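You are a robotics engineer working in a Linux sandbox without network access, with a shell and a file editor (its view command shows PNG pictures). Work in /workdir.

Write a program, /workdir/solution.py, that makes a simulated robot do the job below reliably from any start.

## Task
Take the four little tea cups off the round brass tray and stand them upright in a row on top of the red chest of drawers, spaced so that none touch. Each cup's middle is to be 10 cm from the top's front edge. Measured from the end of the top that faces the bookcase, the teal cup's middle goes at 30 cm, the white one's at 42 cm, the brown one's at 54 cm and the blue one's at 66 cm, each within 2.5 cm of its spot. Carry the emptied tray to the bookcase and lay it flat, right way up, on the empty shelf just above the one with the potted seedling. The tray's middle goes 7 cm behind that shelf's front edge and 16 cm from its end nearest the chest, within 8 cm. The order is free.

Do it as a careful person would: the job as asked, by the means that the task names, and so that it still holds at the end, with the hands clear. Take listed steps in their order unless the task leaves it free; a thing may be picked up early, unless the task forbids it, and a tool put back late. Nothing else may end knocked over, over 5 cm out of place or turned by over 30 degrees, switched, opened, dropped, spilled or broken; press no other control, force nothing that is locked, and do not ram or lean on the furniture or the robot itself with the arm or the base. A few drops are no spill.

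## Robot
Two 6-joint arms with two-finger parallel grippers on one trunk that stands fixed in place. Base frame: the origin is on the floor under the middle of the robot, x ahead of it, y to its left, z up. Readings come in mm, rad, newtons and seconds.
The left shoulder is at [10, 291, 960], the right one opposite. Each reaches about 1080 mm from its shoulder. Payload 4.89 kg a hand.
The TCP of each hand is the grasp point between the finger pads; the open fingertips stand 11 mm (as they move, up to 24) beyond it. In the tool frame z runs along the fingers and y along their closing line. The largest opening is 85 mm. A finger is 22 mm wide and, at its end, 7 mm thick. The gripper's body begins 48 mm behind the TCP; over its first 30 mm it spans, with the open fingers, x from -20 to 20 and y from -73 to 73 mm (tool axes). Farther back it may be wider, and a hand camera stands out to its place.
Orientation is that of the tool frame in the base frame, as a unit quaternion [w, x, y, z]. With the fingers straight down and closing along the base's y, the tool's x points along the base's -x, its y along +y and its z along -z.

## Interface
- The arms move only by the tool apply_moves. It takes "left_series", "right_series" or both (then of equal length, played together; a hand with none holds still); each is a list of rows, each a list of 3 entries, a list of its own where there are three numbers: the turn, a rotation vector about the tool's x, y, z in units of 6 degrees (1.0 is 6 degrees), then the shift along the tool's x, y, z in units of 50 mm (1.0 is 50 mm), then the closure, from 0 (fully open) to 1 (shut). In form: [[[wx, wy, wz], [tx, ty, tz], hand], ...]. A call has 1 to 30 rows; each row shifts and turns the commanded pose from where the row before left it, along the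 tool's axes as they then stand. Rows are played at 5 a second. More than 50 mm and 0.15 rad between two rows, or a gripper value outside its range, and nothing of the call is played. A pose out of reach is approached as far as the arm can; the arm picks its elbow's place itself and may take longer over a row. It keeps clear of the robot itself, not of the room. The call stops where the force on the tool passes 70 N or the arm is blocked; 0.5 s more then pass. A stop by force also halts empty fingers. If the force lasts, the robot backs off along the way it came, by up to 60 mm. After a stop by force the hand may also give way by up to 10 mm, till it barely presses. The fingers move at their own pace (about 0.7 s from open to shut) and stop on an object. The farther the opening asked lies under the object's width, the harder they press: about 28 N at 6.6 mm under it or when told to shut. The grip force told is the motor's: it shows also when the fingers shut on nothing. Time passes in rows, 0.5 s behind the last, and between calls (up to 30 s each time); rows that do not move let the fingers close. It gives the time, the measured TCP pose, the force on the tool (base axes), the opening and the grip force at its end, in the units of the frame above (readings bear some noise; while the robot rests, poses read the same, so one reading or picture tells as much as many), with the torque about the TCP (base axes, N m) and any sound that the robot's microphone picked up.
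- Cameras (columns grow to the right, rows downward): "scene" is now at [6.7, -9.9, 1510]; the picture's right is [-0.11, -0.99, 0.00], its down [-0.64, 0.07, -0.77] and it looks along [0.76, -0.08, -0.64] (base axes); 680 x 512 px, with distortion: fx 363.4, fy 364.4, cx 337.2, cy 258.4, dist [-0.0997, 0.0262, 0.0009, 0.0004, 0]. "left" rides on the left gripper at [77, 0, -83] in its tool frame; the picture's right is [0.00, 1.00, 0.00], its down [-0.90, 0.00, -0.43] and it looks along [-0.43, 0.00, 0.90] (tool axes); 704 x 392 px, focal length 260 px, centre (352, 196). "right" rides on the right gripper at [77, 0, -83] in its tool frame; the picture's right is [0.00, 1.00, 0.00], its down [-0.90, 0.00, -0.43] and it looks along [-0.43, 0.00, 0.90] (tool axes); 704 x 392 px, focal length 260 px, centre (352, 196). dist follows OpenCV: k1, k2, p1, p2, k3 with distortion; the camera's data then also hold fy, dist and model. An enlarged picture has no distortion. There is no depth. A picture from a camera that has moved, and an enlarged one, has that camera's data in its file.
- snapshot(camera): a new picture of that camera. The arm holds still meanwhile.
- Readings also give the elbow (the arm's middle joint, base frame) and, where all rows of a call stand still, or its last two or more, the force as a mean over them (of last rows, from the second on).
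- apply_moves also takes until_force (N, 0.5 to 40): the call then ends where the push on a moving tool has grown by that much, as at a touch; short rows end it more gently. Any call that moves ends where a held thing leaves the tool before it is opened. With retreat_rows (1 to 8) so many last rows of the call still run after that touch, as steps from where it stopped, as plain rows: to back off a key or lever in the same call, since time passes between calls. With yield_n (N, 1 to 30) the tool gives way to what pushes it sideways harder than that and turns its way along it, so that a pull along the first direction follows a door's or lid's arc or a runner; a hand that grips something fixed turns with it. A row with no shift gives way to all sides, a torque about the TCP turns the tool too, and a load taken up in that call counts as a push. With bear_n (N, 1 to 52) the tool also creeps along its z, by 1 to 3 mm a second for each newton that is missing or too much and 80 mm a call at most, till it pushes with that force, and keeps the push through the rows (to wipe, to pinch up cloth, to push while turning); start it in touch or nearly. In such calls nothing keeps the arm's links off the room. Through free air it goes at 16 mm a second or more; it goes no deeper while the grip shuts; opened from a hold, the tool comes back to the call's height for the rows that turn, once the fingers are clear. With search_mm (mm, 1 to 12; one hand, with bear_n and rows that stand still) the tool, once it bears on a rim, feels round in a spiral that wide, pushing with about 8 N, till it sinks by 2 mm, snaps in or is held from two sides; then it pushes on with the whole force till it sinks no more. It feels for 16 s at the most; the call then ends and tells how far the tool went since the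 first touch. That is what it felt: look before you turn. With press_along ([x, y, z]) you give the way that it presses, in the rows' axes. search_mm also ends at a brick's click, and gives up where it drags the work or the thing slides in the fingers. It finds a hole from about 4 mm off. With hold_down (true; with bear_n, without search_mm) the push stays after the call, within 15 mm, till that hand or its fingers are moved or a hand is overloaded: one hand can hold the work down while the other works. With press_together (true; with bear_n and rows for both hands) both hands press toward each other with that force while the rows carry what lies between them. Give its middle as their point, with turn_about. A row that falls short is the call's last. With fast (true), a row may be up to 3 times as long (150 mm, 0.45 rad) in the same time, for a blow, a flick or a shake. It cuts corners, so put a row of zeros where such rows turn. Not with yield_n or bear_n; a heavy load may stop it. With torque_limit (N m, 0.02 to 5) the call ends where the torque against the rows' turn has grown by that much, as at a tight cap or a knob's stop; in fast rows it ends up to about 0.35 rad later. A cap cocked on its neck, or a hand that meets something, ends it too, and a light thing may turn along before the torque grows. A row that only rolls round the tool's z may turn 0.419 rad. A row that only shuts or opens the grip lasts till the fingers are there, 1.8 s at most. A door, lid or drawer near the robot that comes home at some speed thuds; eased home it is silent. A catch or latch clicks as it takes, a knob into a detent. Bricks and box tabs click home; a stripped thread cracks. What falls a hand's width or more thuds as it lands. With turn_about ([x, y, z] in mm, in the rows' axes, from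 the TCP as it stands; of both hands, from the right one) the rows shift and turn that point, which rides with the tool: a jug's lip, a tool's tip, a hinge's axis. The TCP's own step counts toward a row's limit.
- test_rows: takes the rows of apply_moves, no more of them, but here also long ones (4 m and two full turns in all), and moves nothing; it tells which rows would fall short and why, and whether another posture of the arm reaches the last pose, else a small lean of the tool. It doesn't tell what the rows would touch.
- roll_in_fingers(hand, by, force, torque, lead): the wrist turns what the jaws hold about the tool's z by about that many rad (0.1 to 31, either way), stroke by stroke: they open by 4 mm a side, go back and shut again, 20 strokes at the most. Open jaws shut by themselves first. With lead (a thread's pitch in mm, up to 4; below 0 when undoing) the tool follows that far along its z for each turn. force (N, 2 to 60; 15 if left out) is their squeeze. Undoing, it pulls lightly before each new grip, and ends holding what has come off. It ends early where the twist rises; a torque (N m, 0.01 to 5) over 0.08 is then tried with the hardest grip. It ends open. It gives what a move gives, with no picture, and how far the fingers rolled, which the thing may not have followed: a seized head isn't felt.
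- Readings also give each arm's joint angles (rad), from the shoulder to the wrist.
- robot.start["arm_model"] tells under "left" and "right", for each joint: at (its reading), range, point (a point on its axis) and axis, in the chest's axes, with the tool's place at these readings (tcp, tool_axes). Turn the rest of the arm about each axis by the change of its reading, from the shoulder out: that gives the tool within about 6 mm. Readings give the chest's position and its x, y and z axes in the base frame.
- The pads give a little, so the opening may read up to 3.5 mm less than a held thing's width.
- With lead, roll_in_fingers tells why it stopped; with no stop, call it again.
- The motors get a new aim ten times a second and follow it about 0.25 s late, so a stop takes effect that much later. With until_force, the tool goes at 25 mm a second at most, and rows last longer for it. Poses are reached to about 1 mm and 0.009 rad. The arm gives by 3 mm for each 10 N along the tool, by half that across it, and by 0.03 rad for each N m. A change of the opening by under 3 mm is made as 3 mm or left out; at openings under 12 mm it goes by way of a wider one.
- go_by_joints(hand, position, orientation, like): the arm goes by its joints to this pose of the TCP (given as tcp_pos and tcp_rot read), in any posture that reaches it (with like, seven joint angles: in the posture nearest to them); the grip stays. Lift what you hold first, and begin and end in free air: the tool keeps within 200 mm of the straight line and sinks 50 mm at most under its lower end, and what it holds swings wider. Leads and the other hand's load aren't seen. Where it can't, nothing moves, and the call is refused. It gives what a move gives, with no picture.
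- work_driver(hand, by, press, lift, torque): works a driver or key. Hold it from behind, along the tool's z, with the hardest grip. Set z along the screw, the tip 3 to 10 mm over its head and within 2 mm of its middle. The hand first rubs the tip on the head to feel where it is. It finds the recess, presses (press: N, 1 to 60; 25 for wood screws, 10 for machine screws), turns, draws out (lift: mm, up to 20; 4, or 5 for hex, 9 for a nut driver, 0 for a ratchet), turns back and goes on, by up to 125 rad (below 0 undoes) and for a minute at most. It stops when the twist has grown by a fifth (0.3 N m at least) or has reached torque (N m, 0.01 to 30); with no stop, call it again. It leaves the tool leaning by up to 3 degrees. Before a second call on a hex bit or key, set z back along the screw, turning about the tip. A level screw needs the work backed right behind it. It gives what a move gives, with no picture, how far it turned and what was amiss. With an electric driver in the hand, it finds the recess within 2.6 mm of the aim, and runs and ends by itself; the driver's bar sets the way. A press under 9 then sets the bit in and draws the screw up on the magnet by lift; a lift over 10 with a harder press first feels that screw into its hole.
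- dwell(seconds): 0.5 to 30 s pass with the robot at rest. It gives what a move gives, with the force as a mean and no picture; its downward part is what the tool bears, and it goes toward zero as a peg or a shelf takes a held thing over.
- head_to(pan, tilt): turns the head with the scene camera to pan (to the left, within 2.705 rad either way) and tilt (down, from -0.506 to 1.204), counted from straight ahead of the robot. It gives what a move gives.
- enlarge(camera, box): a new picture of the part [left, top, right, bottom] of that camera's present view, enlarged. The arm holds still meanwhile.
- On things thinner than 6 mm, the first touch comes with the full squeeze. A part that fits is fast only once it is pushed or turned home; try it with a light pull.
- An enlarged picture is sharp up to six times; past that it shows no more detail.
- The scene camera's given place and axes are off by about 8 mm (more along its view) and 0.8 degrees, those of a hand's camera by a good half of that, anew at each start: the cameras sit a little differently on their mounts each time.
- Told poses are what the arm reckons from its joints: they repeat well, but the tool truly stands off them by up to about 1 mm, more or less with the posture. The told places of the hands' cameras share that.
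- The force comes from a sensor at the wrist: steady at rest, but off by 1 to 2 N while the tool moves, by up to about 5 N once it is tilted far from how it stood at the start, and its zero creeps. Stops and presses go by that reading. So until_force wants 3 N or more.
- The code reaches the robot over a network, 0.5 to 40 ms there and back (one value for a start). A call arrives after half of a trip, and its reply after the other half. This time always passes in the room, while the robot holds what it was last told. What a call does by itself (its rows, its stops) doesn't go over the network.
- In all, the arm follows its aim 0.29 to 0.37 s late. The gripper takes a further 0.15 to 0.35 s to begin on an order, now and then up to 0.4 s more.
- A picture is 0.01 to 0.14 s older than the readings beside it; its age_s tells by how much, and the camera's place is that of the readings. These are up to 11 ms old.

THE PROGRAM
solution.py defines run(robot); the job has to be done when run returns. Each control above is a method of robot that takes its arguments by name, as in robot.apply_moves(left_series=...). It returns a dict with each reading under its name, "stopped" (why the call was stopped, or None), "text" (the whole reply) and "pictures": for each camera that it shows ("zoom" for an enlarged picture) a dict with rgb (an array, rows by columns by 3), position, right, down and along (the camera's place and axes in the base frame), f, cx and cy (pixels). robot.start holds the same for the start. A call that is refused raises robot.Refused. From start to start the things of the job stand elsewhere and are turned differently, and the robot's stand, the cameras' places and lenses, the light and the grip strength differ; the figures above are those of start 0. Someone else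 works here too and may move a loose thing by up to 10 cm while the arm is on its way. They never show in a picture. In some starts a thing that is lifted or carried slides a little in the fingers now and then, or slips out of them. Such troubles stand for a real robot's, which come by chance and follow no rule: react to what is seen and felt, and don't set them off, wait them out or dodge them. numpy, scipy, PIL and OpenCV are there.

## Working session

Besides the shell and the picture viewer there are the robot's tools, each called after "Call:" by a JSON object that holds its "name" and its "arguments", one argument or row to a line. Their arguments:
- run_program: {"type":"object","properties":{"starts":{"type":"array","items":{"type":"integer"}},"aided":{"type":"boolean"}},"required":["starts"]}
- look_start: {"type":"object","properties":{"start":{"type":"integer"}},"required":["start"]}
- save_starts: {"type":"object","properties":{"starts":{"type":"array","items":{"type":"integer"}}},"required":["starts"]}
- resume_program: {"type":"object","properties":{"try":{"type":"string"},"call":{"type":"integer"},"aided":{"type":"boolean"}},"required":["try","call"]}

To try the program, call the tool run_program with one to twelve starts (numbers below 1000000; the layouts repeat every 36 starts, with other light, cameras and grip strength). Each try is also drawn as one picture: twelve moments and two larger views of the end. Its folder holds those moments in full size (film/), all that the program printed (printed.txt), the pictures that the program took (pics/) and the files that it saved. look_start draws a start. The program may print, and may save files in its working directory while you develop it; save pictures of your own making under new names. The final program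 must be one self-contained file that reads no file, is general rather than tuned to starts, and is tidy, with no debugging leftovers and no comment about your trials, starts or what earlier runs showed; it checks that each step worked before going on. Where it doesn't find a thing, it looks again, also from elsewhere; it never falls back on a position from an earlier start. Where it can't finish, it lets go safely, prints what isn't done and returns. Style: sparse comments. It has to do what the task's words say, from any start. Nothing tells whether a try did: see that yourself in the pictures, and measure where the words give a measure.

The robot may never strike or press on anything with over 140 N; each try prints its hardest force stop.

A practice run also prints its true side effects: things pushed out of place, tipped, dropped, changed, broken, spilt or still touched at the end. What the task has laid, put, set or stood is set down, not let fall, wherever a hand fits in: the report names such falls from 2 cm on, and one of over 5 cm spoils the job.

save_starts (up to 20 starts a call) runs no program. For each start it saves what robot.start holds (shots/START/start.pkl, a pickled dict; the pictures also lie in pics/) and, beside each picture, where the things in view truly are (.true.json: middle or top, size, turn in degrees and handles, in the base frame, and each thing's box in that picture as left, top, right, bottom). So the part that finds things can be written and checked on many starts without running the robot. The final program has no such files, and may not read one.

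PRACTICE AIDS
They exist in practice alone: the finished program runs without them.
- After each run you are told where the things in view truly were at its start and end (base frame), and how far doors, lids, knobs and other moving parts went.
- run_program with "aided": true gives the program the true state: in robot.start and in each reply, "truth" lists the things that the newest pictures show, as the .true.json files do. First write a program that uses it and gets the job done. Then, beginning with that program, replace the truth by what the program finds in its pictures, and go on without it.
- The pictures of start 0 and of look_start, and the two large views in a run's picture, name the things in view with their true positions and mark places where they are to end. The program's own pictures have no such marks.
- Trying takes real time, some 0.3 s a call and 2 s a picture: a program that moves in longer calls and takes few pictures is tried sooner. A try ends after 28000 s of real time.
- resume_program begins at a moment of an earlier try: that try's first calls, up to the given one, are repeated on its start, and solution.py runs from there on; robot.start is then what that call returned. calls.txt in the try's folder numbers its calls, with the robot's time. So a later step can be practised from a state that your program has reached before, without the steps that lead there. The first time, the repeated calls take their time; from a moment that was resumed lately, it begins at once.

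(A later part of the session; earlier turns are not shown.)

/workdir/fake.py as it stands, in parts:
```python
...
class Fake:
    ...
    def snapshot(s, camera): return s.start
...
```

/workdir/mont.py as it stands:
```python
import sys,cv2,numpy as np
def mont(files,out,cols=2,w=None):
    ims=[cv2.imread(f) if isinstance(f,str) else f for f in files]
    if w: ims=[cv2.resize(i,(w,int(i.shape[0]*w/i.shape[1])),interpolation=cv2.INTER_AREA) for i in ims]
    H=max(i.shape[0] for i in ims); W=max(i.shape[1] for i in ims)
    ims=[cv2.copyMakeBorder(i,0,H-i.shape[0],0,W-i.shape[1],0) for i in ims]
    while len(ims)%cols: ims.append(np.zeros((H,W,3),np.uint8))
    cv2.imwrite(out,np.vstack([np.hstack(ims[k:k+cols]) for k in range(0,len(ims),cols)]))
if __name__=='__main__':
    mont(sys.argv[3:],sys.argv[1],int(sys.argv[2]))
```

Call:
{"name": "run_program", "arguments": {
  "starts": [156,157,158,159,160,161,162,163,164,165,166,167]
}}

```text
start 156: the program ran to its end; ended at 312 s after 198 calls; force stops 0; side effects: none; picture: runs/025_start156/film.png
truly, at the start (base frame, mm): tea cup middle [772.0, -202.0, 976.0], turned -103.0 degrees; apothecary chest top top [817.0, 250.0, 950.0], turned -90.0 degrees; tea cup middle [780.0, -128.0, 976.0], turned -103.0 degrees; tea cup middle [686.0, -204.0, 976.0], turned -103.0 degrees; tea cup middle [695.0, -119.0, 976.0], turned -103.0 degrees; offering tray middle [722.0, -146.0, 959.0], turned -103.0 degrees; bookcase fourth shelf top [842.0, -690.0, 1140.0], turned -90.0 degrees
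truly, at the end (base frame, mm): tea cup middle [740.0, 419.0, 971.0], turned -103.0 degrees; apothecary chest top top [817.0, 250.0, 950.0], turned -90.0 degrees; tea cup middle [739.0, 299.0, 971.0], turned -102.0 degrees; tea cup middle [737.0, 179.0, 971.0], turned -104.0 degrees; tea cup middle [738.0, 59.0, 971.0], turned -104.0 degrees; offering tray middle [776.0, -472.0, 1149.0], turned -116.0 degrees; bookcase fourth shelf top [842.0, -690.0, 1140.0], turned -90.0 degrees; apothecary chest polish drawer middle [767.0, 368.0, 847.0], slid to 0.0 (shut 0.0, open 230.0)
truly, parts that move: apothecary chest polish drawer slides from 0 (shut) to 230 (open) mm: 0 at the start, 0 to 0 on the way, 0 at the end; apothecary chest odds drawer slides from 0 (shut) to 230 (open) mm: 0 at the start, 0 to 0 on the way, 0 at the end; apothecary chest gifts drawer slides from 0 (shut) to 230 (open) mm: 0 at the start, 0 to 0 on the way, 0 at the end; apothecary chest keys drawer slides from 0 (shut) to 230 (open) mm: 0 at the start, 0 to 0 on the way, 0 at the end; apothecary chest tickets drawer slides from 0 (shut) to 230 (open) mm: 0 at the start, 0 to 0 on the way, 0 at the end; apothecary chest letters drawer slides from 0 (shut) to 230 (open) mm: 0 at the start, 0 to 0 on the way, 0 at the end; apothecary chest resins drawer slides from 0 (shut) to 230 (open) mm: 0 at the start, 0 to 0 on the way, 0 at the end; apothecary chest incense drawer slides from 0 (shut) to 230 (open) mm: 0 at the start, 0 to 0 on the way, 0 at the end
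Done.

start 157: the program ran to its end; ended at 331 s after 212 calls; force stops 0; side effects: none; picture: runs/025_start157/film.png
truly, at the start (base frame, mm): tea cup middle [663.0, -232.0, 976.0], turned 115.0 degrees; apothecary chest top top [817.0, 150.0, 950.0], turned -90.0 degrees; tea cup middle [702.0, -295.0, 976.0], turned 115.0 degrees; tea cup middle [730.0, -178.0, 976.0], turned 115.0 degrees; tea cup middle [775.0, -250.0, 976.0], turned 115.0 degrees; offering tray middle [737.0, -246.0, 959.0], turned 115.0 degrees; bookcase fourth shelf top [842.0, -790.0, 1140.0], turned -90.0 degrees
truly, at the end (base frame, mm): tea cup middle [734.0, 317.0, 971.0], turned 115.0 degrees; apothecary chest top top [817.0, 150.0, 950.0], turned -90.0 degrees; tea cup middle [736.0, 197.0, 971.0], turned 117.0 degrees; tea cup middle [736.0, 77.0, 971.0], turned 114.0 degrees; tea cup middle [738.0, -43.0, 971.0], turned 116.0 degrees; offering tray middle [774.0, -569.0, 1149.0], turned 104.0 degrees; bookcase fourth shelf top [842.0, -790.0, 1140.0], turned -90.0 degrees; apothecary chest letters drawer middle [767.0, 504.0, 847.0], slid to 0.0 (shut 0.0, open 230.0)
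truly, parts that move: apothecary chest letters drawer slides from 0 (shut) to 230 (open) mm: 0 at the start, 0 to 0 on the way, 0 at the end; apothecary chest odds drawer slides from 0 (shut) to 230 (open) mm: 0 at the start, 0 to 0 on the way, 0 at the end; apothecary chest gifts drawer slides from 0 (shut) to 230 (open) mm: 0 at the start, 0 to 0 on the way, 0 at the end; apothecary chest keys drawer slides from 0 (shut) to 230 (open) mm: 0 at the start, 0 to 0 on the way, 0 at the end; apothecary chest tickets drawer slides from 0 (shut) to 230 (open) mm: 0 at the start, 0 to 0 on the way, 0 at the end; apothecary chest polish drawer slides from 0 (shut) to 230 (open) mm: 0 at the start, 0 to 0 on the way, 0 at the end; apothecary chest resins drawer slides from 0 (shut) to 230 (open) mm: 0 at the start, 0 to 0 on the way, 0 at the end; apothecary chest incense drawer slides from 0 (shut) to 230 (open) mm: 0 at the start, 0 to 0 on the way, 0 at the end
Trying again, as the teal cup or its neighbour is not where it was.
Done.

start 158: the program ran to its end; ended at 333 s after 214 calls; force stops 0; side effects: none; picture: runs/025_start158/film.png
truly, at the start (base frame, mm): tea cup middle [752.0, -182.0, 976.0], turned 23.0 degrees; apothecary chest top top [817.0, 150.0, 950.0], turned -90.0 degrees; tea cup middle [687.0, -218.0, 976.0], turned 23.0 degrees; tea cup middle [804.0, -250.0, 976.0], turned 23.0 degrees; tea cup middle [729.0, -293.0, 976.0], turned 23.0 degrees; offering tray middle [735.0, -255.0, 959.0], turned 23.0 degrees; bookcase fourth shelf top [842.0, -790.0, 1140.0], turned -90.0 degrees
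truly, at the end (base frame, mm): tea cup middle [737.0, 318.0, 971.0], turned 22.0 degrees; apothecary chest top top [817.0, 150.0, 950.0], turned -90.0 degrees; tea cup middle [737.0, 199.0, 971.0], turned 23.0 degrees; tea cup middle [738.0, 79.0, 971.0], turned 29.0 degrees; tea cup middle [737.0, -41.0, 971.0], turned 22.0 degrees; offering tray middle [780.0, -573.0, 1149.0], turned 11.0 degrees; bookcase fourth shelf top [842.0, -790.0, 1140.0], turned -90.0 degrees; brass water pot middle [721.0, 560.0, 1011.0], turned 90.0 degrees; apothecary chest letters drawer middle [767.0, 504.0, 847.0], slid to 0.0 (shut 0.0, open 230.0)
truly, parts that move: apothecary chest letters drawer slides from 0 (shut) to 230 (open) mm: 0 at the start, 0 to 0 on the way, 0 at the end; apothecary chest odds drawer slides from 0 (shut) to 230 (open) mm: 0 at the start, 0 to 0 on the way, 0 at the end; apothecary chest gifts drawer slides from 0 (shut) to 230 (open) mm: 0 at the start, 0 to 0 on the way, 0 at the end; apothecary chest keys drawer slides from 0 (shut) to 230 (open) mm: 0 at the start, 0 to 0 on the way, 0 at the end; apothecary chest polish drawer slides from 0 (shut) to 230 (open) mm: 0 at the start, 0 to 0 on the way, 0 at the end; apothecary chest tickets drawer slides from 0 (shut) to 230 (open) mm: 0 at the start, 0 to 0 on the way, 0 at the end; apothecary chest resins drawer slides from 0 (shut) to 230 (open) mm: 0 at the start, 0 to 0 on the way, 0 at the end; apothecary chest incense drawer slides from 0 (shut) to 230 (open) mm: 0 at the start, 0 to 0 on the way, 0 at the end
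Trying again, as the white cup or its neighbour is not where it was.
Done.

start 159: the program ran to its end; ended at 350 s after 226 calls; force stops 0; side effects: none; picture: runs/025_start159/film.png
truly, at the start (base frame, mm): tea cup middle [646.0, -26.0, 976.0], turned 90.0 degrees; apothecary chest top top [817.0, 300.0, 950.0], turned -90.0 degrees; tea cup middle [655.0, -100.0, 976.0], turned 90.0 degrees; tea cup middle [730.0, -5.0, 976.0], turned 90.0 degrees; tea cup middle [740.0, -90.0, 976.0], turned 90.0 degrees; offering tray middle [707.0, -70.0, 959.0], turned 90.0 degrees; bookcase fourth shelf top [842.0, -640.0, 1140.0], turned -90.0 degrees
truly, at the end (base frame, mm): tea cup middle [735.0, 470.0, 971.0], turned 89.0 degrees; apothecary chest top top [817.0, 300.0, 950.0], turned -90.0 degrees; tea cup middle [737.0, 349.0, 971.0], turned 80.0 degrees; tea cup middle [736.0, 229.0, 971.0], turned 82.0 degrees; tea cup middle [738.0, 109.0, 971.0], turned 90.0 degrees; offering tray middle [775.0, -421.0, 1149.0], turned 78.0 degrees; bookcase fourth shelf top [842.0, -640.0, 1140.0], turned -90.0 degrees; apothecary chest polish drawer middle [767.0, 418.0, 847.0], slid to 0.0 (shut 0.0, open 230.0)
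truly, parts that move: apothecary chest polish drawer slides from 0 (shut) to 230 (open) mm: 0 at the start, 0 to 0 on the way, 0 at the end; apothecary chest odds drawer slides from 0 (shut) to 230 (open) mm: 0 at the start, 0 to 0 on the way, 0 at the end; apothecary chest gifts drawer slides from 0 (shut) to 230 (open) mm: 0 at the start, 0 to 0 on the way, 0 at the end; apothecary chest keys drawer slides from 0 (shut) to 230 (open) mm: 0 at the start, 0 to 0 on the way, 0 at the end; apothecary chest tickets drawer slides from 0 (shut) to 230 (open) mm: 0 at the start, 0 to 0 on the way, 0 at the end; apothecary chest letters drawer slides from 0 (shut) to 230 (open) mm: 0 at the start, 0 to 0 on the way, 0 at the end; apothecary chest resins drawer slides from 0 (shut) to 230 (open) mm: 0 at the start, 0 to 0 on the way, 0 at the end; apothecary chest holders drawer slides from 0 (shut) to 230 (open) mm: 0 at the start, 0 to 0 on the way, 0 at the end
Done.

start 160: the program ran to its end; ended at 318 s after 203 calls; force stops 0; side effects: none; picture: runs/025_start160/film.png
truly, at the start (base frame, mm): tea cup middle [720.0, -148.0, 976.0], turned 4.0 degrees; apothecary chest top top [767.0, 150.0, 950.0], turned -90.0 degrees; tea cup middle [647.0, -162.0, 976.0], turned 4.0 degrees; tea cup middle [746.0, -230.0, 976.0], turned 4.0 degrees; tea cup middle [662.0, -246.0, 976.0], turned 4.0 degrees; offering tray middle [680.0, -212.0, 959.0], turned 4.0 degrees; bookcase fourth shelf top [792.0, -790.0, 1140.0], turned -90.0 degrees
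truly, at the end (base frame, mm): tea cup middle [688.0, 318.0, 971.0], turned 3.0 degrees; apothecary chest top top [767.0, 150.0, 950.0], turned -90.0 degrees; tea cup middle [688.0, 197.0, 971.0], turned 4.0 degrees; tea cup middle [689.0, 78.0, 971.0], turned 4.0 degrees; tea cup middle [689.0, -42.0, 971.0], turned 4.0 degrees; offering tray middle [726.0, -575.0, 1149.0], turned -8.0 degrees; bookcase fourth shelf top [792.0, -790.0, 1140.0], turned -90.0 degrees; apothecary chest letters drawer middle [717.0, 504.0, 847.0], slid to 0.0 (shut 0.0, open 230.0); apothecary chest polish drawer middle [717.0, 268.0, 847.0], slid to 0.0 (shut 0.0, open 230.0); apothecary chest cones drawer middle [717.0, 504.0, 708.0], slid to 0.0 (shut 0.0, open 230.0); book middle [769.0, -472.0, 920.0], turned 0.0 degrees; book middle [765.0, -514.0, 910.0], turned 0.0 degrees; book middle [776.0, -433.0, 901.0], turned 0.0 degrees
truly, parts that move: apothecary chest letters drawer slides from 0 (shut) to 230 (open) mm: 0 at the start, 0 to 0 on the way, 0 at the end; apothecary chest polish drawer slides from 0 (shut) to 230 (open) mm: 0 at the start, 0 to 0 on the way, 0 at the end; apothecary chest cones drawer slides from 0 (shut) to 230 (open) mm: 0 at the start, 0 to 0 on the way, 0 at the end; apothecary chest odds drawer slides from 0 (shut) to 230 (open) mm: 0 at the start, 0 to 0 on the way, 0 at the end; apothecary chest gifts drawer slides from 0 (shut) to 230 (open) mm: 0 at the start, 0 to 0 on the way, 0 at the end; apothecary chest keys drawer slides from 0 (shut) to 230 (open) mm: 0 at the start, 0 to 0 on the way, 0 at the end; apothecary chest tickets drawer slides from 0 (shut) to 230 (open) mm: 0 at the start, 0 to 0 on the way, 0 at the end; apothecary chest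 resins drawer slides from 0 (shut) to 230 (open) mm: 0 at the start, 0 to 0 on the way, 0 at the end
Done.

start 161: the program ran to its end; ended at 358 s after 223 calls; force stops 0; side effects: none; picture: runs/025_start161/film.png
truly, at the start (base frame, mm): tea cup middle [646.0, -76.0, 976.0], turned 90.0 degrees; apothecary chest top top [817.0, 250.0, 950.0], turned -90.0 degrees; tea cup middle [655.0, -150.0, 976.0], turned 90.0 degrees; tea cup middle [730.0, -55.0, 976.0], turned 90.0 degrees; tea cup middle [740.0, -140.0, 976.0], turned 90.0 degrees; offering tray middle [707.0, -120.0, 959.0], turned 90.0 degrees; bookcase fourth shelf top [842.0, -690.0, 1140.0], turned -90.0 degrees
truly, at the end (base frame, mm): tea cup middle [734.0, 419.0, 971.0], turned 80.0 degrees; apothecary chest top top [817.0, 250.0, 950.0], turned -90.0 degrees; tea cup middle [733.0, 298.0, 971.0], turned 91.0 degrees; tea cup middle [734.0, 180.0, 971.0], turned 89.0 degrees; tea cup middle [734.0, 59.0, 971.0], turned 90.0 degrees; offering tray middle [779.0, -472.0, 1149.0], turned 78.0 degrees; bookcase fourth shelf top [842.0, -690.0, 1140.0], turned -90.0 degrees; apothecary chest polish drawer middle [767.0, 368.0, 847.0], slid to 0.0 (shut 0.0, open 230.0)
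truly, parts that move: apothecary chest polish drawer slides from 0 (shut) to 230 (open) mm: 0 at the start, 0 to 0 on the way, 0 at the end; apothecary chest odds drawer slides from 0 (shut) to 230 (open) mm: 0 at the start, 0 to 0 on the way, 0 at the end; apothecary chest gifts drawer slides from 0 (shut) to 230 (open) mm: 0 at the start, 0 to 0 on the way, 0 at the end; apothecary chest keys drawer slides from 0 (shut) to 230 (open) mm: 0 at the start, 0 to 0 on the way, 0 at the end; apothecary chest tickets drawer slides from 0 (shut) to 230 (open) mm: 0 at the start, 0 to 0 on the way, 0 at the end; apothecary chest letters drawer slides from 0 (shut) to 230 (open) mm: 0 at the start, 0 to 0 on the way, 0 at the end; apothecary chest resins drawer slides from 0 (shut) to 230 (open) mm: 0 at the start, 0 to 0 on the way, 0 at the end
Done.

start 162: the program ran to its end; ended at 319 s after 200 calls; force stops 0; side effects: none; picture: runs/025_start162/film.png
truly, at the start (base frame, mm): tea cup middle [596.0, -76.0, 976.0], turned 90.0 degrees; apothecary chest top top [767.0, 250.0, 950.0], turned -90.0 degrees; tea cup middle [605.0, -150.0, 976.0], turned 90.0 degrees; tea cup middle [680.0, -55.0, 976.0], turned 90.0 degrees; tea cup middle [690.0, -140.0, 976.0], turned 90.0 degrees; offering tray middle [657.0, -120.0, 959.0], turned 90.0 degrees; bookcase fourth shelf top [792.0, -690.0, 1140.0], turned -90.0 degrees
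truly, at the end (base frame, mm): tea cup middle [683.0, 419.0, 971.0], turned 94.0 degrees; apothecary chest top top [767.0, 250.0, 950.0], turned -90.0 degrees; tea cup middle [683.0, 298.0, 971.0], turned 69.0 degrees; tea cup middle [683.0, 179.0, 971.0], turned 89.0 degrees; tea cup middle [683.0, 59.0, 971.0], turned 78.0 degrees; offering tray middle [722.0, -468.0, 1149.0], turned 77.0 degrees; bookcase fourth shelf top [792.0, -690.0, 1140.0], turned -90.0 degrees; apothecary chest polish drawer middle [717.0, 368.0, 847.0], slid to 0.0 (shut 0.0, open 230.0); brass water pot middle [675.0, 660.0, 1011.0], turned 90.0 degrees; apothecary chest letters drawer middle [717.0, 604.0, 847.0], slid to 0.0 (shut 0.0, open 230.0); book middle [764.0, -415.0, 910.0], turned 0.0 degrees; apothecary chest holders drawer middle [717.0, 368.0, 708.0], slid to 0.0 (shut 0.0, open 230.0); book middle [766.0, -495.0, 904.0], turned 0.0 degrees; book middle [768.0, -373.0, 920.0], turned 0.0 degrees
truly, parts that move: apothecary chest polish drawer slides from 0 (shut) to 230 (open) mm: 0 at the start, 0 to 0 on the way, 0 at the end; apothecary chest letters drawer slides from 0 (shut) to 230 (open) mm: 0 at the start, 0 to 0 on the way, 0 at the end; apothecary chest holders drawer slides from 0 (shut) to 230 (open) mm: 0 at the start, 0 to 0 on the way, 0 at the end; apothecary chest odds drawer slides from 0 (shut) to 230 (open) mm: 0 at the start, 0 to 0 on the way, 0 at the end; apothecary chest gifts drawer slides from 0 (shut) to 230 (open) mm: 0 at the start, 0 to 0 on the way, 0 at the end; apothecary chest keys drawer slides from 0 (shut) to 230 (open) mm: 0 at the start, 0 to 0 on the way, 0 at the end; apothecary chest tickets drawer slides from 0 (shut) to 230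 (open) mm: 0 at the start, 0 to 0 on the way, 0 at the end; apothecary chest resins drawer slides from 0 (shut) to 230 (open) mm: 0 at the start, 0 to 0 on the way, 0 at the end
Done.

start 163: the program ran to its end; ended at 324 s after 203 calls; force stops 0; side effects: none; picture: runs/025_start163/film.png
truly, at the start (base frame, mm): tea cup middle [613.0, -238.0, 976.0], turned 166.0 degrees; apothecary chest top top [767.0, 200.0, 950.0], turned -90.0 degrees; tea cup middle [687.0, -248.0, 976.0], turned 166.0 degrees; tea cup middle [613.0, -152.0, 976.0], turned 166.0 degrees; tea cup middle [698.0, -163.0, 976.0], turned 166.0 degrees; offering tray middle [670.0, -190.0, 959.0], turned 166.0 degrees; bookcase fourth shelf top [792.0, -740.0, 1140.0], turned -90.0 degrees
truly, at the end (base frame, mm): tea cup middle [687.0, 367.0, 971.0], turned 165.0 degrees; apothecary chest top top [767.0, 200.0, 950.0], turned -90.0 degrees; tea cup middle [687.0, 248.0, 971.0], turned 165.0 degrees; tea cup middle [686.0, 128.0, 971.0], turned 165.0 degrees; tea cup middle [687.0, 7.0, 971.0], turned 166.0 degrees; offering tray middle [731.0, -522.0, 1149.0], turned 154.0 degrees; bookcase fourth shelf top [792.0, -740.0, 1140.0], turned -90.0 degrees; apothecary chest letters drawer middle [717.0, 554.0, 847.0], slid to 0.0 (shut 0.0, open 230.0); apothecary chest polish drawer middle [717.0, 318.0, 847.0], slid to 0.0 (shut 0.0, open 230.0); book middle [765.0, -464.0, 910.0], turned 0.0 degrees; book middle [769.0, -422.0, 920.0], turned 0.0 degrees; apothecary chest cones drawer middle [717.0, 554.0, 708.0], slid to 0.0 (shut 0.0, open 230.0); apothecary chest holders drawer middle [717.0, 318.0, 708.0], slid to 0.0 (shut 0.0, open 230.0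); book middle [766.0, -545.0, 904.0], turned 0.0 degrees; book middle [776.0, -383.0, 901.0], turned 0.0 degrees
truly, parts that move: apothecary chest letters drawer slides from 0 (shut) to 230 (open) mm: 0 at the start, 0 to 0 on the way, 0 at the end; apothecary chest polish drawer slides from 0 (shut) to 230 (open) mm: 0 at the start, 0 to 0 on the way, 0 at the end; apothecary chest cones drawer slides from 0 (shut) to 230 (open) mm: 0 at the start, 0 to 0 on the way, 0 at the end; apothecary chest holders drawer slides from 0 (shut) to 230 (open) mm: 0 at the start, 0 to 0 on the way, 0 at the end; apothecary chest odds drawer slides from 0 (shut) to 230 (open) mm: 0 at the start, 0 to 0 on the way, 0 at the end; apothecary chest gifts drawer slides from 0 (shut) to 230 (open) mm: 0 at the start, 0 to 0 on the way, 0 at the end; apothecary chest keys drawer slides from 0 (shut) to 230 (open) mm: 0 at the start, 0 to 0 on the way, 0 at the end; apothecary chest tickets drawer slides from 0 (shut) to 230 (open) mm: 0 at the start, 0 to 0 on the way, 0 at the end
Done.

start 164: the program ran to its end; ended at 321 s after 201 calls; force stops 0; side effects: none; picture: runs/025_start164/film.png
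truly, at the start (base frame, mm): tea cup middle [766.0, -118.0, 976.0], turned -9.0 degrees; apothecary chest top top [817.0, 200.0, 950.0], turned -90.0 degrees; tea cup middle [692.0, -115.0, 976.0], turned -9.0 degrees; tea cup middle [774.0, -204.0, 976.0], turned -9.0 degrees; tea cup middle [688.0, -200.0, 976.0], turned -9.0 degrees; offering tray middle [713.0, -171.0, 959.0], turned -9.0 degrees; bookcase fourth shelf top [842.0, -740.0, 1140.0], turned -90.0 degrees
truly, at the end (base frame, mm): tea cup middle [737.0, 369.0, 971.0], turned -14.0 degrees; apothecary chest top top [817.0, 200.0, 950.0], turned -90.0 degrees; tea cup middle [733.0, 248.0, 971.0], turned -18.0 degrees; tea cup middle [737.0, 128.0, 971.0], turned -13.0 degrees; tea cup middle [739.0, 8.0, 971.0], turned -10.0 degrees; offering tray middle [772.0, -527.0, 1149.0], turned -24.0 degrees; bookcase fourth shelf top [842.0, -740.0, 1140.0], turned -90.0 degrees
truly, parts that move: apothecary chest odds drawer slides from 0 (shut) to 230 (open) mm: 0 at the start, 0 to 0 on the way, 0 at the end; apothecary chest gifts drawer slides from 0 (shut) to 230 (open) mm: 0 at the start, 0 to 0 on the way, 0 at the end; apothecary chest keys drawer slides from 0 (shut) to 230 (open) mm: 0 at the start, 0 to 0 on the way, 0 at the end; apothecary chest tickets drawer slides from 0 (shut) to 230 (open) mm: 0 at the start, 0 to 0 on the way, 0 at the end; apothecary chest polish drawer slides from 0 (shut) to 230 (open) mm: 0 at the start, 0 to 0 on the way, 0 at the end; apothecary chest letters drawer slides from 0 (shut) to 230 (open) mm: 0 at the start, 0 to 0 on the way, 0 at the end; apothecary chest resins drawer slides from 0 (shut) to 230 (open) mm: 0 at the start, 0 to 0 on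 the way, 0 at the end; apothecary chest cones drawer slides from 0 (shut) to 230 (open) mm: 0 at the start, 0 to 0 on the way, 0 at the end
Done.

start 165: the program ran to its end; ended at 335 s after 216 calls; force stops 0; side effects: none; picture: runs/025_start165/film.png
truly, at the start (base frame, mm): tea cup middle [695.0, -89.0, 976.0], turned 11.0 degrees; apothecary chest top top [767.0, 250.0, 950.0], turned -90.0 degrees; tea cup middle [624.0, -113.0, 976.0], turned 12.0 degrees; tea cup middle [733.0, -167.0, 976.0], turned 12.0 degrees; tea cup middle [651.0, -194.0, 976.0], turned 12.0 degrees; offering tray middle [664.0, -158.0, 959.0], turned 12.0 degrees; bookcase fourth shelf top [792.0, -690.0, 1140.0], turned -90.0 degrees
truly, at the end (base frame, mm): tea cup middle [687.0, 419.0, 971.0], turned 11.0 degrees; apothecary chest top top [767.0, 250.0, 950.0], turned -90.0 degrees; tea cup middle [688.0, 299.0, 971.0], turned 12.0 degrees; tea cup middle [688.0, 178.0, 971.0], turned 1.0 degrees; tea cup middle [688.0, 59.0, 971.0], turned -8.0 degrees; offering tray middle [720.0, -467.0, 1149.0], turned -1.0 degrees; bookcase fourth shelf top [792.0, -690.0, 1140.0], turned -90.0 degrees; apothecary chest polish drawer middle [717.0, 368.0, 847.0], slid to 0.0 (shut 0.0, open 230.0); apothecary chest letters drawer middle [716.0, 604.0, 847.0], slid to 0.0 (shut 0.0, open 230.0); apothecary chest holders drawer middle [717.0, 368.0, 708.0], slid to 0.0 (shut 0.0, open 230.0); book middle [765.0, -414.0, 910.0], turned 0.0 degrees; book middle [766.0, -495.0, 904.0], turned 0.0 degrees; book middle [769.0, -372.0, 920.0], turned 0.0 degrees
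truly, parts that move: apothecary chest polish drawer slides from 0 (shut) to 230 (open) mm: 0 at the start, 0 to 0 on the way, 0 at the end; apothecary chest letters drawer slides from 0 (shut) to 230 (open) mm: 0 at the start, 0 to 0 on the way, 0 at the end; apothecary chest holders drawer slides from 0 (shut) to 230 (open) mm: 0 at the start, 0 to 0 on the way, 0 at the end; apothecary chest odds drawer slides from 0 (shut) to 230 (open) mm: 0 at the start, 0 to 0 on the way, 0 at the end; apothecary chest gifts drawer slides from 0 (shut) to 230 (open) mm: 0 at the start, 0 to 0 on the way, 0 at the end; apothecary chest keys drawer slides from 0 (shut) to 230 (open) mm: 0 at the start, 0 to 0 on the way, 0 at the end; apothecary chest tickets drawer slides from 0 (shut) to 230 (open) mm: 0 at the start, 0 to 0 on the way, 0 at the end
Trying again, as the teal cup or its neighbour is not where it was.
Done.

start 166: the program ran to its end; ended at 329 s after 208 calls; force stops 0; side effects: none; picture: runs/025_start166/film.png
truly, at the start (base frame, mm): tea cup middle [615.0, 22.0, 976.0], turned 87.0 degrees; apothecary chest top top [767.0, 350.0, 950.0], turned -90.0 degrees; tea cup middle [620.0, -52.0, 976.0], turned 88.0 degrees; tea cup middle [699.0, 39.0, 976.0], turned 88.0 degrees; tea cup middle [706.0, -46.0, 976.0], turned 88.0 degrees; offering tray middle [674.0, -25.0, 959.0], turned 88.0 degrees; bookcase fourth shelf top [792.0, -590.0, 1140.0], turned -90.0 degrees
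truly, at the end (base frame, mm): tea cup middle [688.0, 519.0, 971.0], turned 77.0 degrees; apothecary chest top top [767.0, 350.0, 950.0], turned -90.0 degrees; tea cup middle [687.0, 399.0, 971.0], turned 88.0 degrees; tea cup middle [687.0, 280.0, 971.0], turned 87.0 degrees; tea cup middle [688.0, 160.0, 971.0], turned 89.0 degrees; offering tray middle [725.0, -371.0, 1149.0], turned 76.0 degrees; bookcase fourth shelf top [792.0, -590.0, 1140.0], turned -90.0 degrees; apothecary chest polish drawer middle [717.0, 468.0, 847.0], slid to 0.0 (shut 0.0, open 230.0); apothecary chest holders drawer middle [717.0, 468.0, 708.0], slid to 0.0 (shut 0.0, open 230.0); book middle [766.0, -395.0, 904.0], turned 0.0 degrees; book middle [768.0, -478.0, 896.0], turned 0.0 degrees; book middle [763.0, -517.0, 923.0], turned 0.0 degrees; apothecary chest gifts drawer middle [717.0, 232.0, 847.0], slid to 0.0 (shut 0.0, open 230.0); book middle [779.0, -434.0, 896.0], turned 0.0 degrees
truly, parts that move: apothecary chest polish drawer slides from 0 (shut) to 230 (open) mm: 0 at the start, 0 to 0 on the way, 0 at the end; apothecary chest holders drawer slides from 0 (shut) to 230 (open) mm: 0 at the start, 0 to 0 on the way, 0 at the end; apothecary chest gifts drawer slides from 0 (shut) to 230 (open) mm: 0 at the start, 0 to 0 on the way, 0 at the end; apothecary chest odds drawer slides from 0 (shut) to 230 (open) mm: 0 at the start, 0 to 0 on the way, 0 at the end; apothecary chest keys drawer slides from 0 (shut) to 230 (open) mm: 0 at the start, 0 to 0 on the way, 0 at the end; apothecary chest tickets drawer slides from 0 (shut) to 230 (open) mm: 0 at the start, 0 to 0 on the way, 0 at the end; apothecary chest letters drawer slides from 0 (shut) to 230 (open) mm: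 0 at the start, 0 to 0 on the way, 0 at the end; apothecary chest resins drawer slides from 0 (shut) to 230 (open) mm: 0 at the start, 0 to 0 on the way, 0 at the end
Trying again, as the teal cup or its neighbour is not where it was.
Done.

start 167: the program ran to its end; ended at 322 s after 203 calls; force stops 0; side effects: none; picture: runs/025_start167/film.png
truly, at the start (base frame, mm): tea cup middle [694.0, -25.0, 976.0], turned 25.0 degrees; apothecary chest top top [767.0, 300.0, 950.0], turned -90.0 degrees; tea cup middle [631.0, -64.0, 976.0], turned 25.0 degrees; tea cup middle [749.0, -92.0, 976.0], turned 25.0 degrees; tea cup middle [676.0, -137.0, 976.0], turned 25.0 degrees; offering tray middle [680.0, -99.0, 959.0], turned 25.0 degrees; bookcase fourth shelf top [792.0, -640.0, 1140.0], turned -90.0 degrees
truly, at the end (base frame, mm): tea cup middle [687.0, 469.0, 971.0], turned 13.0 degrees; apothecary chest top top [767.0, 300.0, 950.0], turned -90.0 degrees; tea cup middle [686.0, 349.0, 971.0], turned 24.0 degrees; tea cup middle [689.0, 229.0, 971.0], turned 24.0 degrees; tea cup middle [686.0, 110.0, 971.0], turned 15.0 degrees; offering tray middle [721.0, -419.0, 1149.0], turned 12.0 degrees; bookcase fourth shelf top [792.0, -640.0, 1140.0], turned -90.0 degrees; apothecary chest polish drawer middle [717.0, 418.0, 847.0], slid to 0.0 (shut 0.0, open 230.0); apothecary chest holders drawer middle [717.0, 418.0, 708.0], slid to 0.0 (shut 0.0, open 230.0); book middle [766.0, -445.0, 904.0], turned 0.0 degrees; book middle [764.0, -365.0, 910.0], turned 0.0 degrees; apothecary chest letters drawer middle [717.0, 654.0, 847.0], slid to 0.0 (shut 0.0, open 230.0); book middle [768.0, -528.0, 896.0], turned 0.0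 degrees
truly, parts that move: apothecary chest polish drawer slides from 0 (shut) to 230 (open) mm: 0 at the start, 0 to 0 on the way, 0 at the end; apothecary chest holders drawer slides from 0 (shut) to 230 (open) mm: 0 at the start, 0 to 0 on the way, 0 at the end; apothecary chest letters drawer slides from 0 (shut) to 230 (open) mm: 0 at the start, 0 to 0 on the way, 0 at the end; apothecary chest odds drawer slides from 0 (shut) to 230 (open) mm: 0 at the start, 0 to 0 on the way, 0 at the end; apothecary chest gifts drawer slides from 0 (shut) to 230 (open) mm: 0 at the start, 0 to 0 on the way, 0 at the end; apothecary chest keys drawer slides from 0 (shut) to 230 (open) mm: 0 at the start, 0 to 0 on the way, 0 at the end; apothecary chest tickets drawer slides from 0 (shut) to 230 (open) mm: 0 at the start, 0 to 0 on the way, 0 at the end; apothecary chest resins drawer slides from 0 (shut) to 230 (open) mm: 0 at the start, 0 to 0 on the way, 0 at the end
Done.
```

```bash
cd /workdir && cat > t42.py <<'E'
import sys,glob,cv2
from mont import mont
run=sys.argv[1]; lo=int(sys.argv[2])
fs=[f for f in sorted(glob.glob(f'runs/{run}/pics/*.png')) if int(f.split('/')[-1][:3])>=lo]
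ims=[]
for f in fs:
    i=cv2.resize(cv2.imread(f),(240,160),interpolation=cv2.INTER_AREA); cv2.putText(i,f.split('/')[-1][:-4],(2,14),0,0.5,(0,255,255),1); ims.append(i)
mont(ims,sys.argv[3],8)
E
python3 t42.py 025_start159 72 pics/m.png; python3 t42.py 025_start161 72 pics/m2.png
```

```text
(no output)
```

View /workdir/pics/m.png

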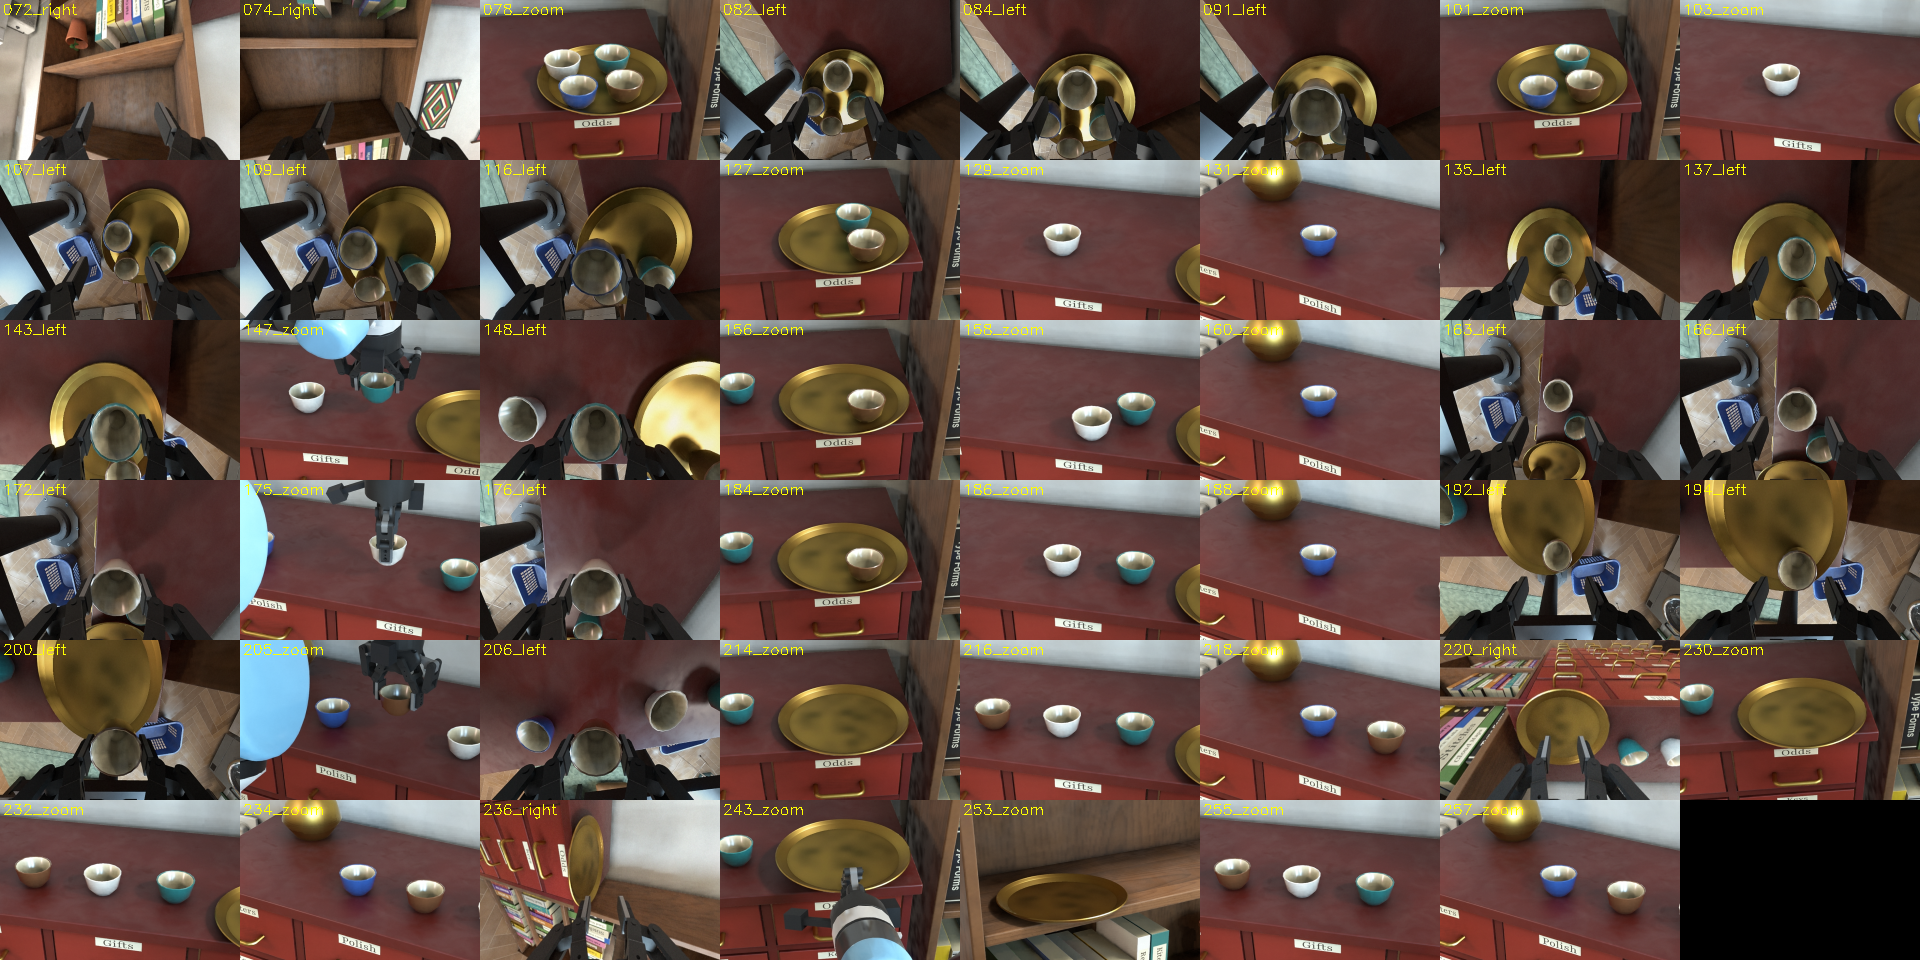

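View /workdir/pics/m2.png

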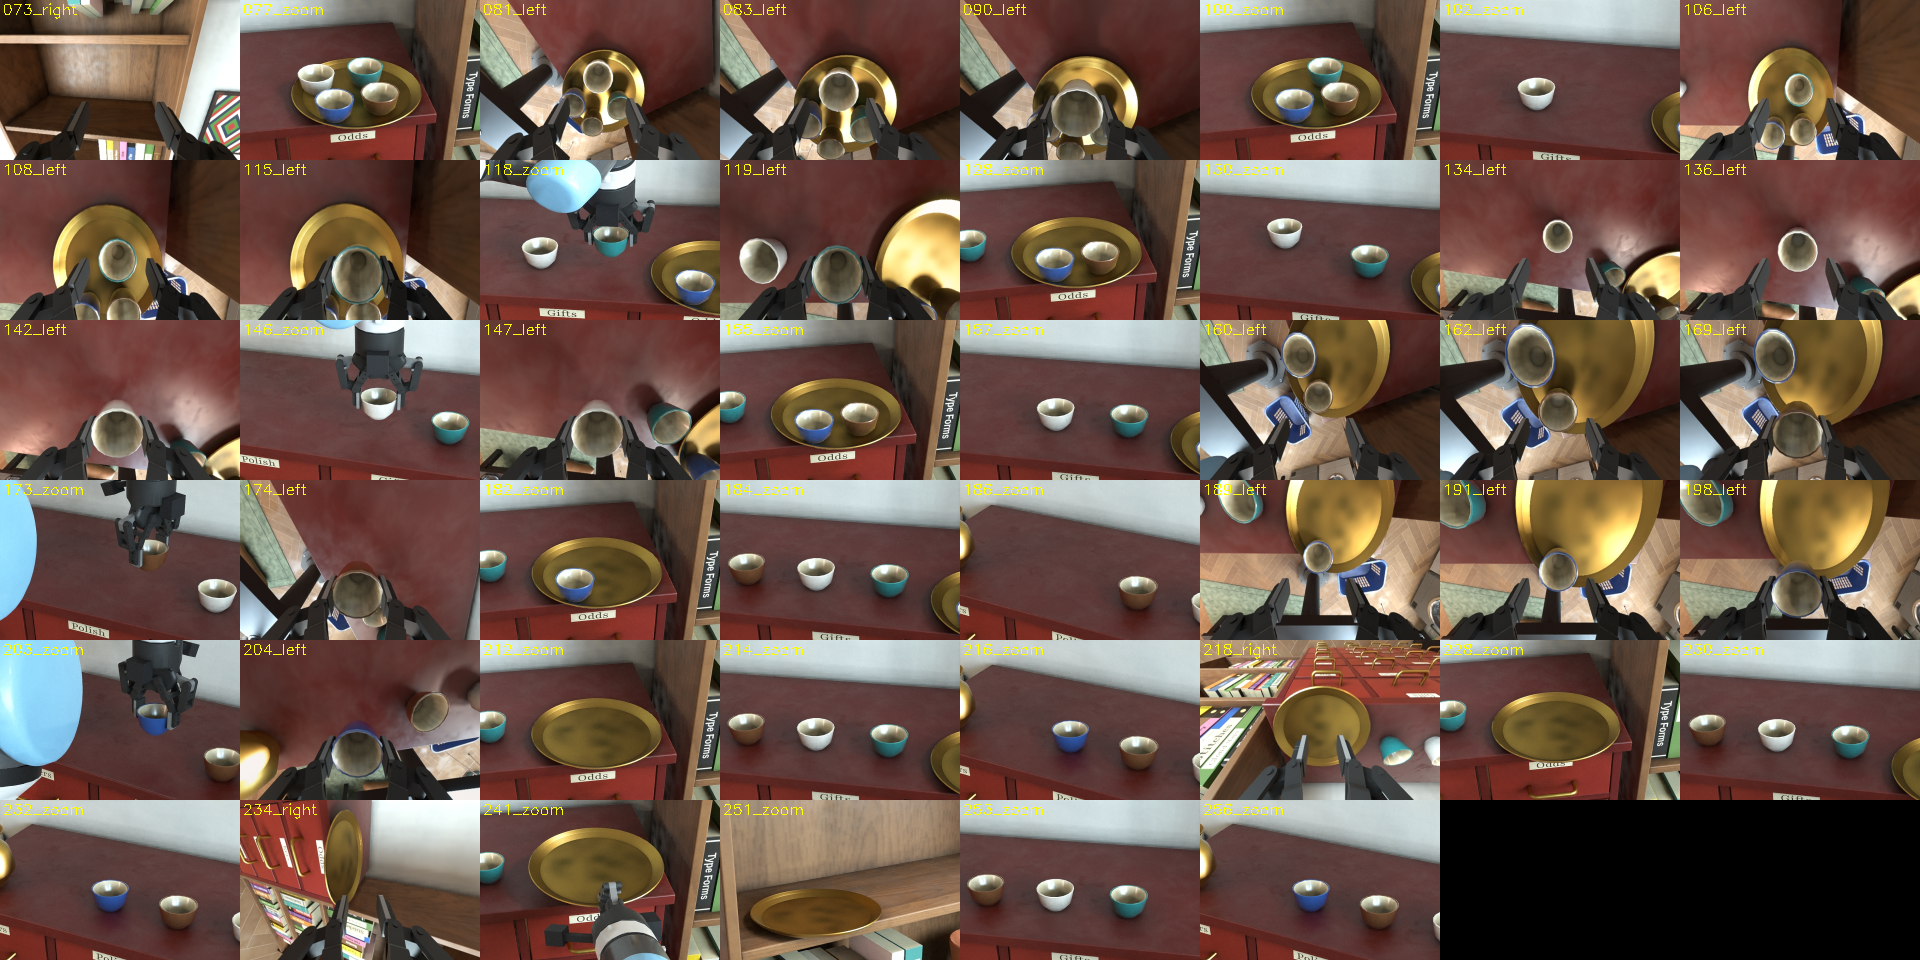

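```bash
cd /workdir && grep -n "" runs/025_start159/calls.txt | sed -n '118,140p' | cut -d: -f2 | tr '\n' ';'; cat > solution.py <<'E'
def run(robot):
    s = robot.start
    print(s['time_s'], s['left_tcp_pos'], s['left_gripper_width'], s['left_wrist_force'])
    r = robot.snapshot(camera='scene')
    print([t['centre'] for t in r['truth'] if t['name'] == 'tea cup'])
E
```

```text
118 186.1 s apply_moves;119 187.7 s apply_moves;120 188.7 s apply_moves;121 188.7 s snapshot;122 191.6 s apply_moves;123 192.8 s head_to;124 192.8 s enlarge;125 192.9 s snapshot;126 194.5 s apply_moves;127 196.7 s apply_moves;128 197.9 s apply_moves;129 199.5 s apply_moves;130 205.7 s apply_moves;131 206.9 s head_to;132 206.9 s enlarge;133 208.2 s head_to;134 208.2 s enlarge;135 209.5 s head_to;136 209.5 s enlarge;137 214.0 s apply_moves;138 215.7 s apply_moves;139 215.7 s snapshot;140 216.8 s apply_moves;
```

Call:
{"name": "resume_program", "arguments": {
  "try": "025_start159",
  "call": 127,
  "aided": true
}}

```text
start 159: the program ran to its end; ended at 197 s after 1 calls; force stops 0; side effects: cup is still touched; picture: runs/026_start159/film.png
truly, at the start (base frame, mm): tea cup middle [646.0, -26.0, 976.0], turned 90.0 degrees; apothecary chest top top [817.0, 300.0, 950.0], turned -90.0 degrees; tea cup middle [655.0, -100.0, 976.0], turned 90.0 degrees; tea cup middle [730.0, -5.0, 976.0], turned 90.0 degrees; tea cup middle [740.0, -90.0, 976.0], turned 90.0 degrees; offering tray middle [707.0, -70.0, 959.0], turned 90.0 degrees; bookcase fourth shelf top [842.0, -640.0, 1140.0], turned -90.0 degrees
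truly, at the end (base frame, mm): tea cup middle [735.0, 470.0, 971.0], turned 89.0 degrees; apothecary chest top top [817.0, 300.0, 950.0], turned -90.0 degrees; tea cup middle [655.0, -100.0, 976.0], turned 90.0 degrees; tea cup middle [737.0, 230.0, 971.0], turned 89.0 degrees; tea cup middle [738.0, 109.0, 971.0], turned 90.0 degrees; offering tray middle [707.0, -70.0, 959.0], turned 90.0 degrees; bookcase fourth shelf top [842.0, -640.0, 1140.0], turned -90.0 degrees; apothecary chest gifts drawer middle [767.0, 182.0, 847.0], slid to 0.0 (shut 0.0, open 230.0); apothecary chest odds drawer middle [767.0, -54.0, 847.0], slid to 0.0 (shut 0.0, open 230.0); apothecary chest tickets drawer middle [767.0, 182.0, 708.0], slid to 0.0 (shut 0.0, open 230.0); apothecary chest keys drawer middle [767.0, -54.0, 708.0], slid to 0.0 (shut 0.0, open 230.0); apothecary chest polish drawer middle [767.0, 418.0, 847.0], slid to 0.0 (shut 0.0, open 230.0); book middle [826.0, -283.0, 901.0], turned 0.0 degrees; apothecary chest holders drawer middle [767.0, 418.0, 708.0], slid to 0.0 (shut 0.0, open 230.0); apothecary chest incense drawer middle [767.0, 182.0, 568.0], slid to 0.0 (shut 0.0, open 230.0); book middle [818.0, -322.0, 920.0], turned 0.0 degrees
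truly, parts that move: apothecary chest polish drawer slides from 0 (shut) to 230 (open) mm: 0 at the start, 0 to 0 on the way, 0 at the end; apothecary chest odds drawer slides from 0 (shut) to 230 (open) mm: 0 at the start, 0 to 0 on the way, 0 at the end; apothecary chest gifts drawer slides from 0 (shut) to 230 (open) mm: 0 at the start, 0 to 0 on the way, 0 at the end; apothecary chest keys drawer slides from 0 (shut) to 230 (open) mm: 0 at the start, 0 to 0 on the way, 0 at the end; apothecary chest tickets drawer slides from 0 (shut) to 230 (open) mm: 0 at the start, 0 to 0 on the way, 0 at the end; apothecary chest letters drawer slides from 0 (shut) to 230 (open) mm: 0 at the start, 0 to 0 on the way, 0 at the end; apothecary chest resins drawer slides from 0 (shut) to 230 (open) mm: 0 at the start, 0 to 0 on the way, 0 at the end; apothecary chest holders drawer slides from 0 (shut) to 230 (open) mm: 0 at the start, 0 to 0 on the way, 0 at the end
196.7 [738.3, 109.6, 988.0] 61.5 [-0.8, 0.3, 0.8]
[[735.0, 470.0, 971.0], [655.0, -100.0, 976.0], [737.0, 230.0, 971.0], [738.0, 109.0, 971.0]]
```

Call:
{"name": "resume_program", "arguments": {
  "try": "025_start159",
  "call": 129,
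  "aided": true
}}

```text
start 159: the program ran to its end; ended at 199 s after 1 calls; force stops 0; side effects: none; picture: runs/027_start159/film.png
truly, at the start (base frame, mm): tea cup middle [646.0, -26.0, 976.0], turned 90.0 degrees; apothecary chest top top [817.0, 300.0, 950.0], turned -90.0 degrees; tea cup middle [655.0, -100.0, 976.0], turned 90.0 degrees; tea cup middle [730.0, -5.0, 976.0], turned 90.0 degrees; tea cup middle [740.0, -90.0, 976.0], turned 90.0 degrees; offering tray middle [707.0, -70.0, 959.0], turned 90.0 degrees; bookcase fourth shelf top [842.0, -640.0, 1140.0], turned -90.0 degrees
truly, at the end (base frame, mm): tea cup middle [735.0, 470.0, 971.0], turned 89.0 degrees; apothecary chest top top [817.0, 300.0, 950.0], turned -90.0 degrees; tea cup middle [655.0, -100.0, 976.0], turned 90.0 degrees; tea cup middle [737.0, 230.0, 971.0], turned 89.0 degrees; tea cup middle [738.0, 109.0, 971.0], turned 90.0 degrees; offering tray middle [707.0, -70.0, 959.0], turned 90.0 degrees; bookcase fourth shelf top [842.0, -640.0, 1140.0], turned -90.0 degrees; apothecary chest gifts drawer middle [767.0, 182.0, 847.0], slid to 0.0 (shut 0.0, open 230.0); apothecary chest odds drawer middle [767.0, -54.0, 847.0], slid to 0.0 (shut 0.0, open 230.0); apothecary chest tickets drawer middle [767.0, 182.0, 708.0], slid to 0.0 (shut 0.0, open 230.0); apothecary chest polish drawer middle [767.0, 418.0, 847.0], slid to 0.0 (shut 0.0, open 230.0); apothecary chest keys drawer middle [767.0, -54.0, 708.0], slid to 0.0 (shut 0.0, open 230.0); book middle [826.0, -283.0, 901.0], turned 0.0 degrees
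truly, parts that move: apothecary chest gifts drawer slides from 0 (shut) to 230 (open) mm: 0 at the start, 0 to 0 on the way, 0 at the end; apothecary chest odds drawer slides from 0 (shut) to 230 (open) mm: 0 at the start, 0 to 0 on the way, 0 at the end; apothecary chest tickets drawer slides from 0 (shut) to 230 (open) mm: 0 at the start, 0 to 0 on the way, 0 at the end; apothecary chest keys drawer slides from 0 (shut) to 230 (open) mm: 0 at the start, 0 to 0 on the way, 0 at the end; apothecary chest polish drawer slides from 0 (shut) to 230 (open) mm: 0 at the start, 0 to 0 on the way, 0 at the end; apothecary chest holders drawer slides from 0 (shut) to 230 (open) mm: 0 at the start, 0 to 0 on the way, 0 at the end; apothecary chest incense drawer slides from 0 (shut) to 230 (open) mm: 0 at the start, 0 to 0 on the way, 0 at the end
199.5 [737.8, 109.5, 1073.2] 85.2 [-0.3, 0.7, -0.8]
[[735.0, 470.0, 971.0], [655.0, -100.0, 976.0], [737.0, 230.0, 971.0], [738.0, 109.0, 971.0]]
```

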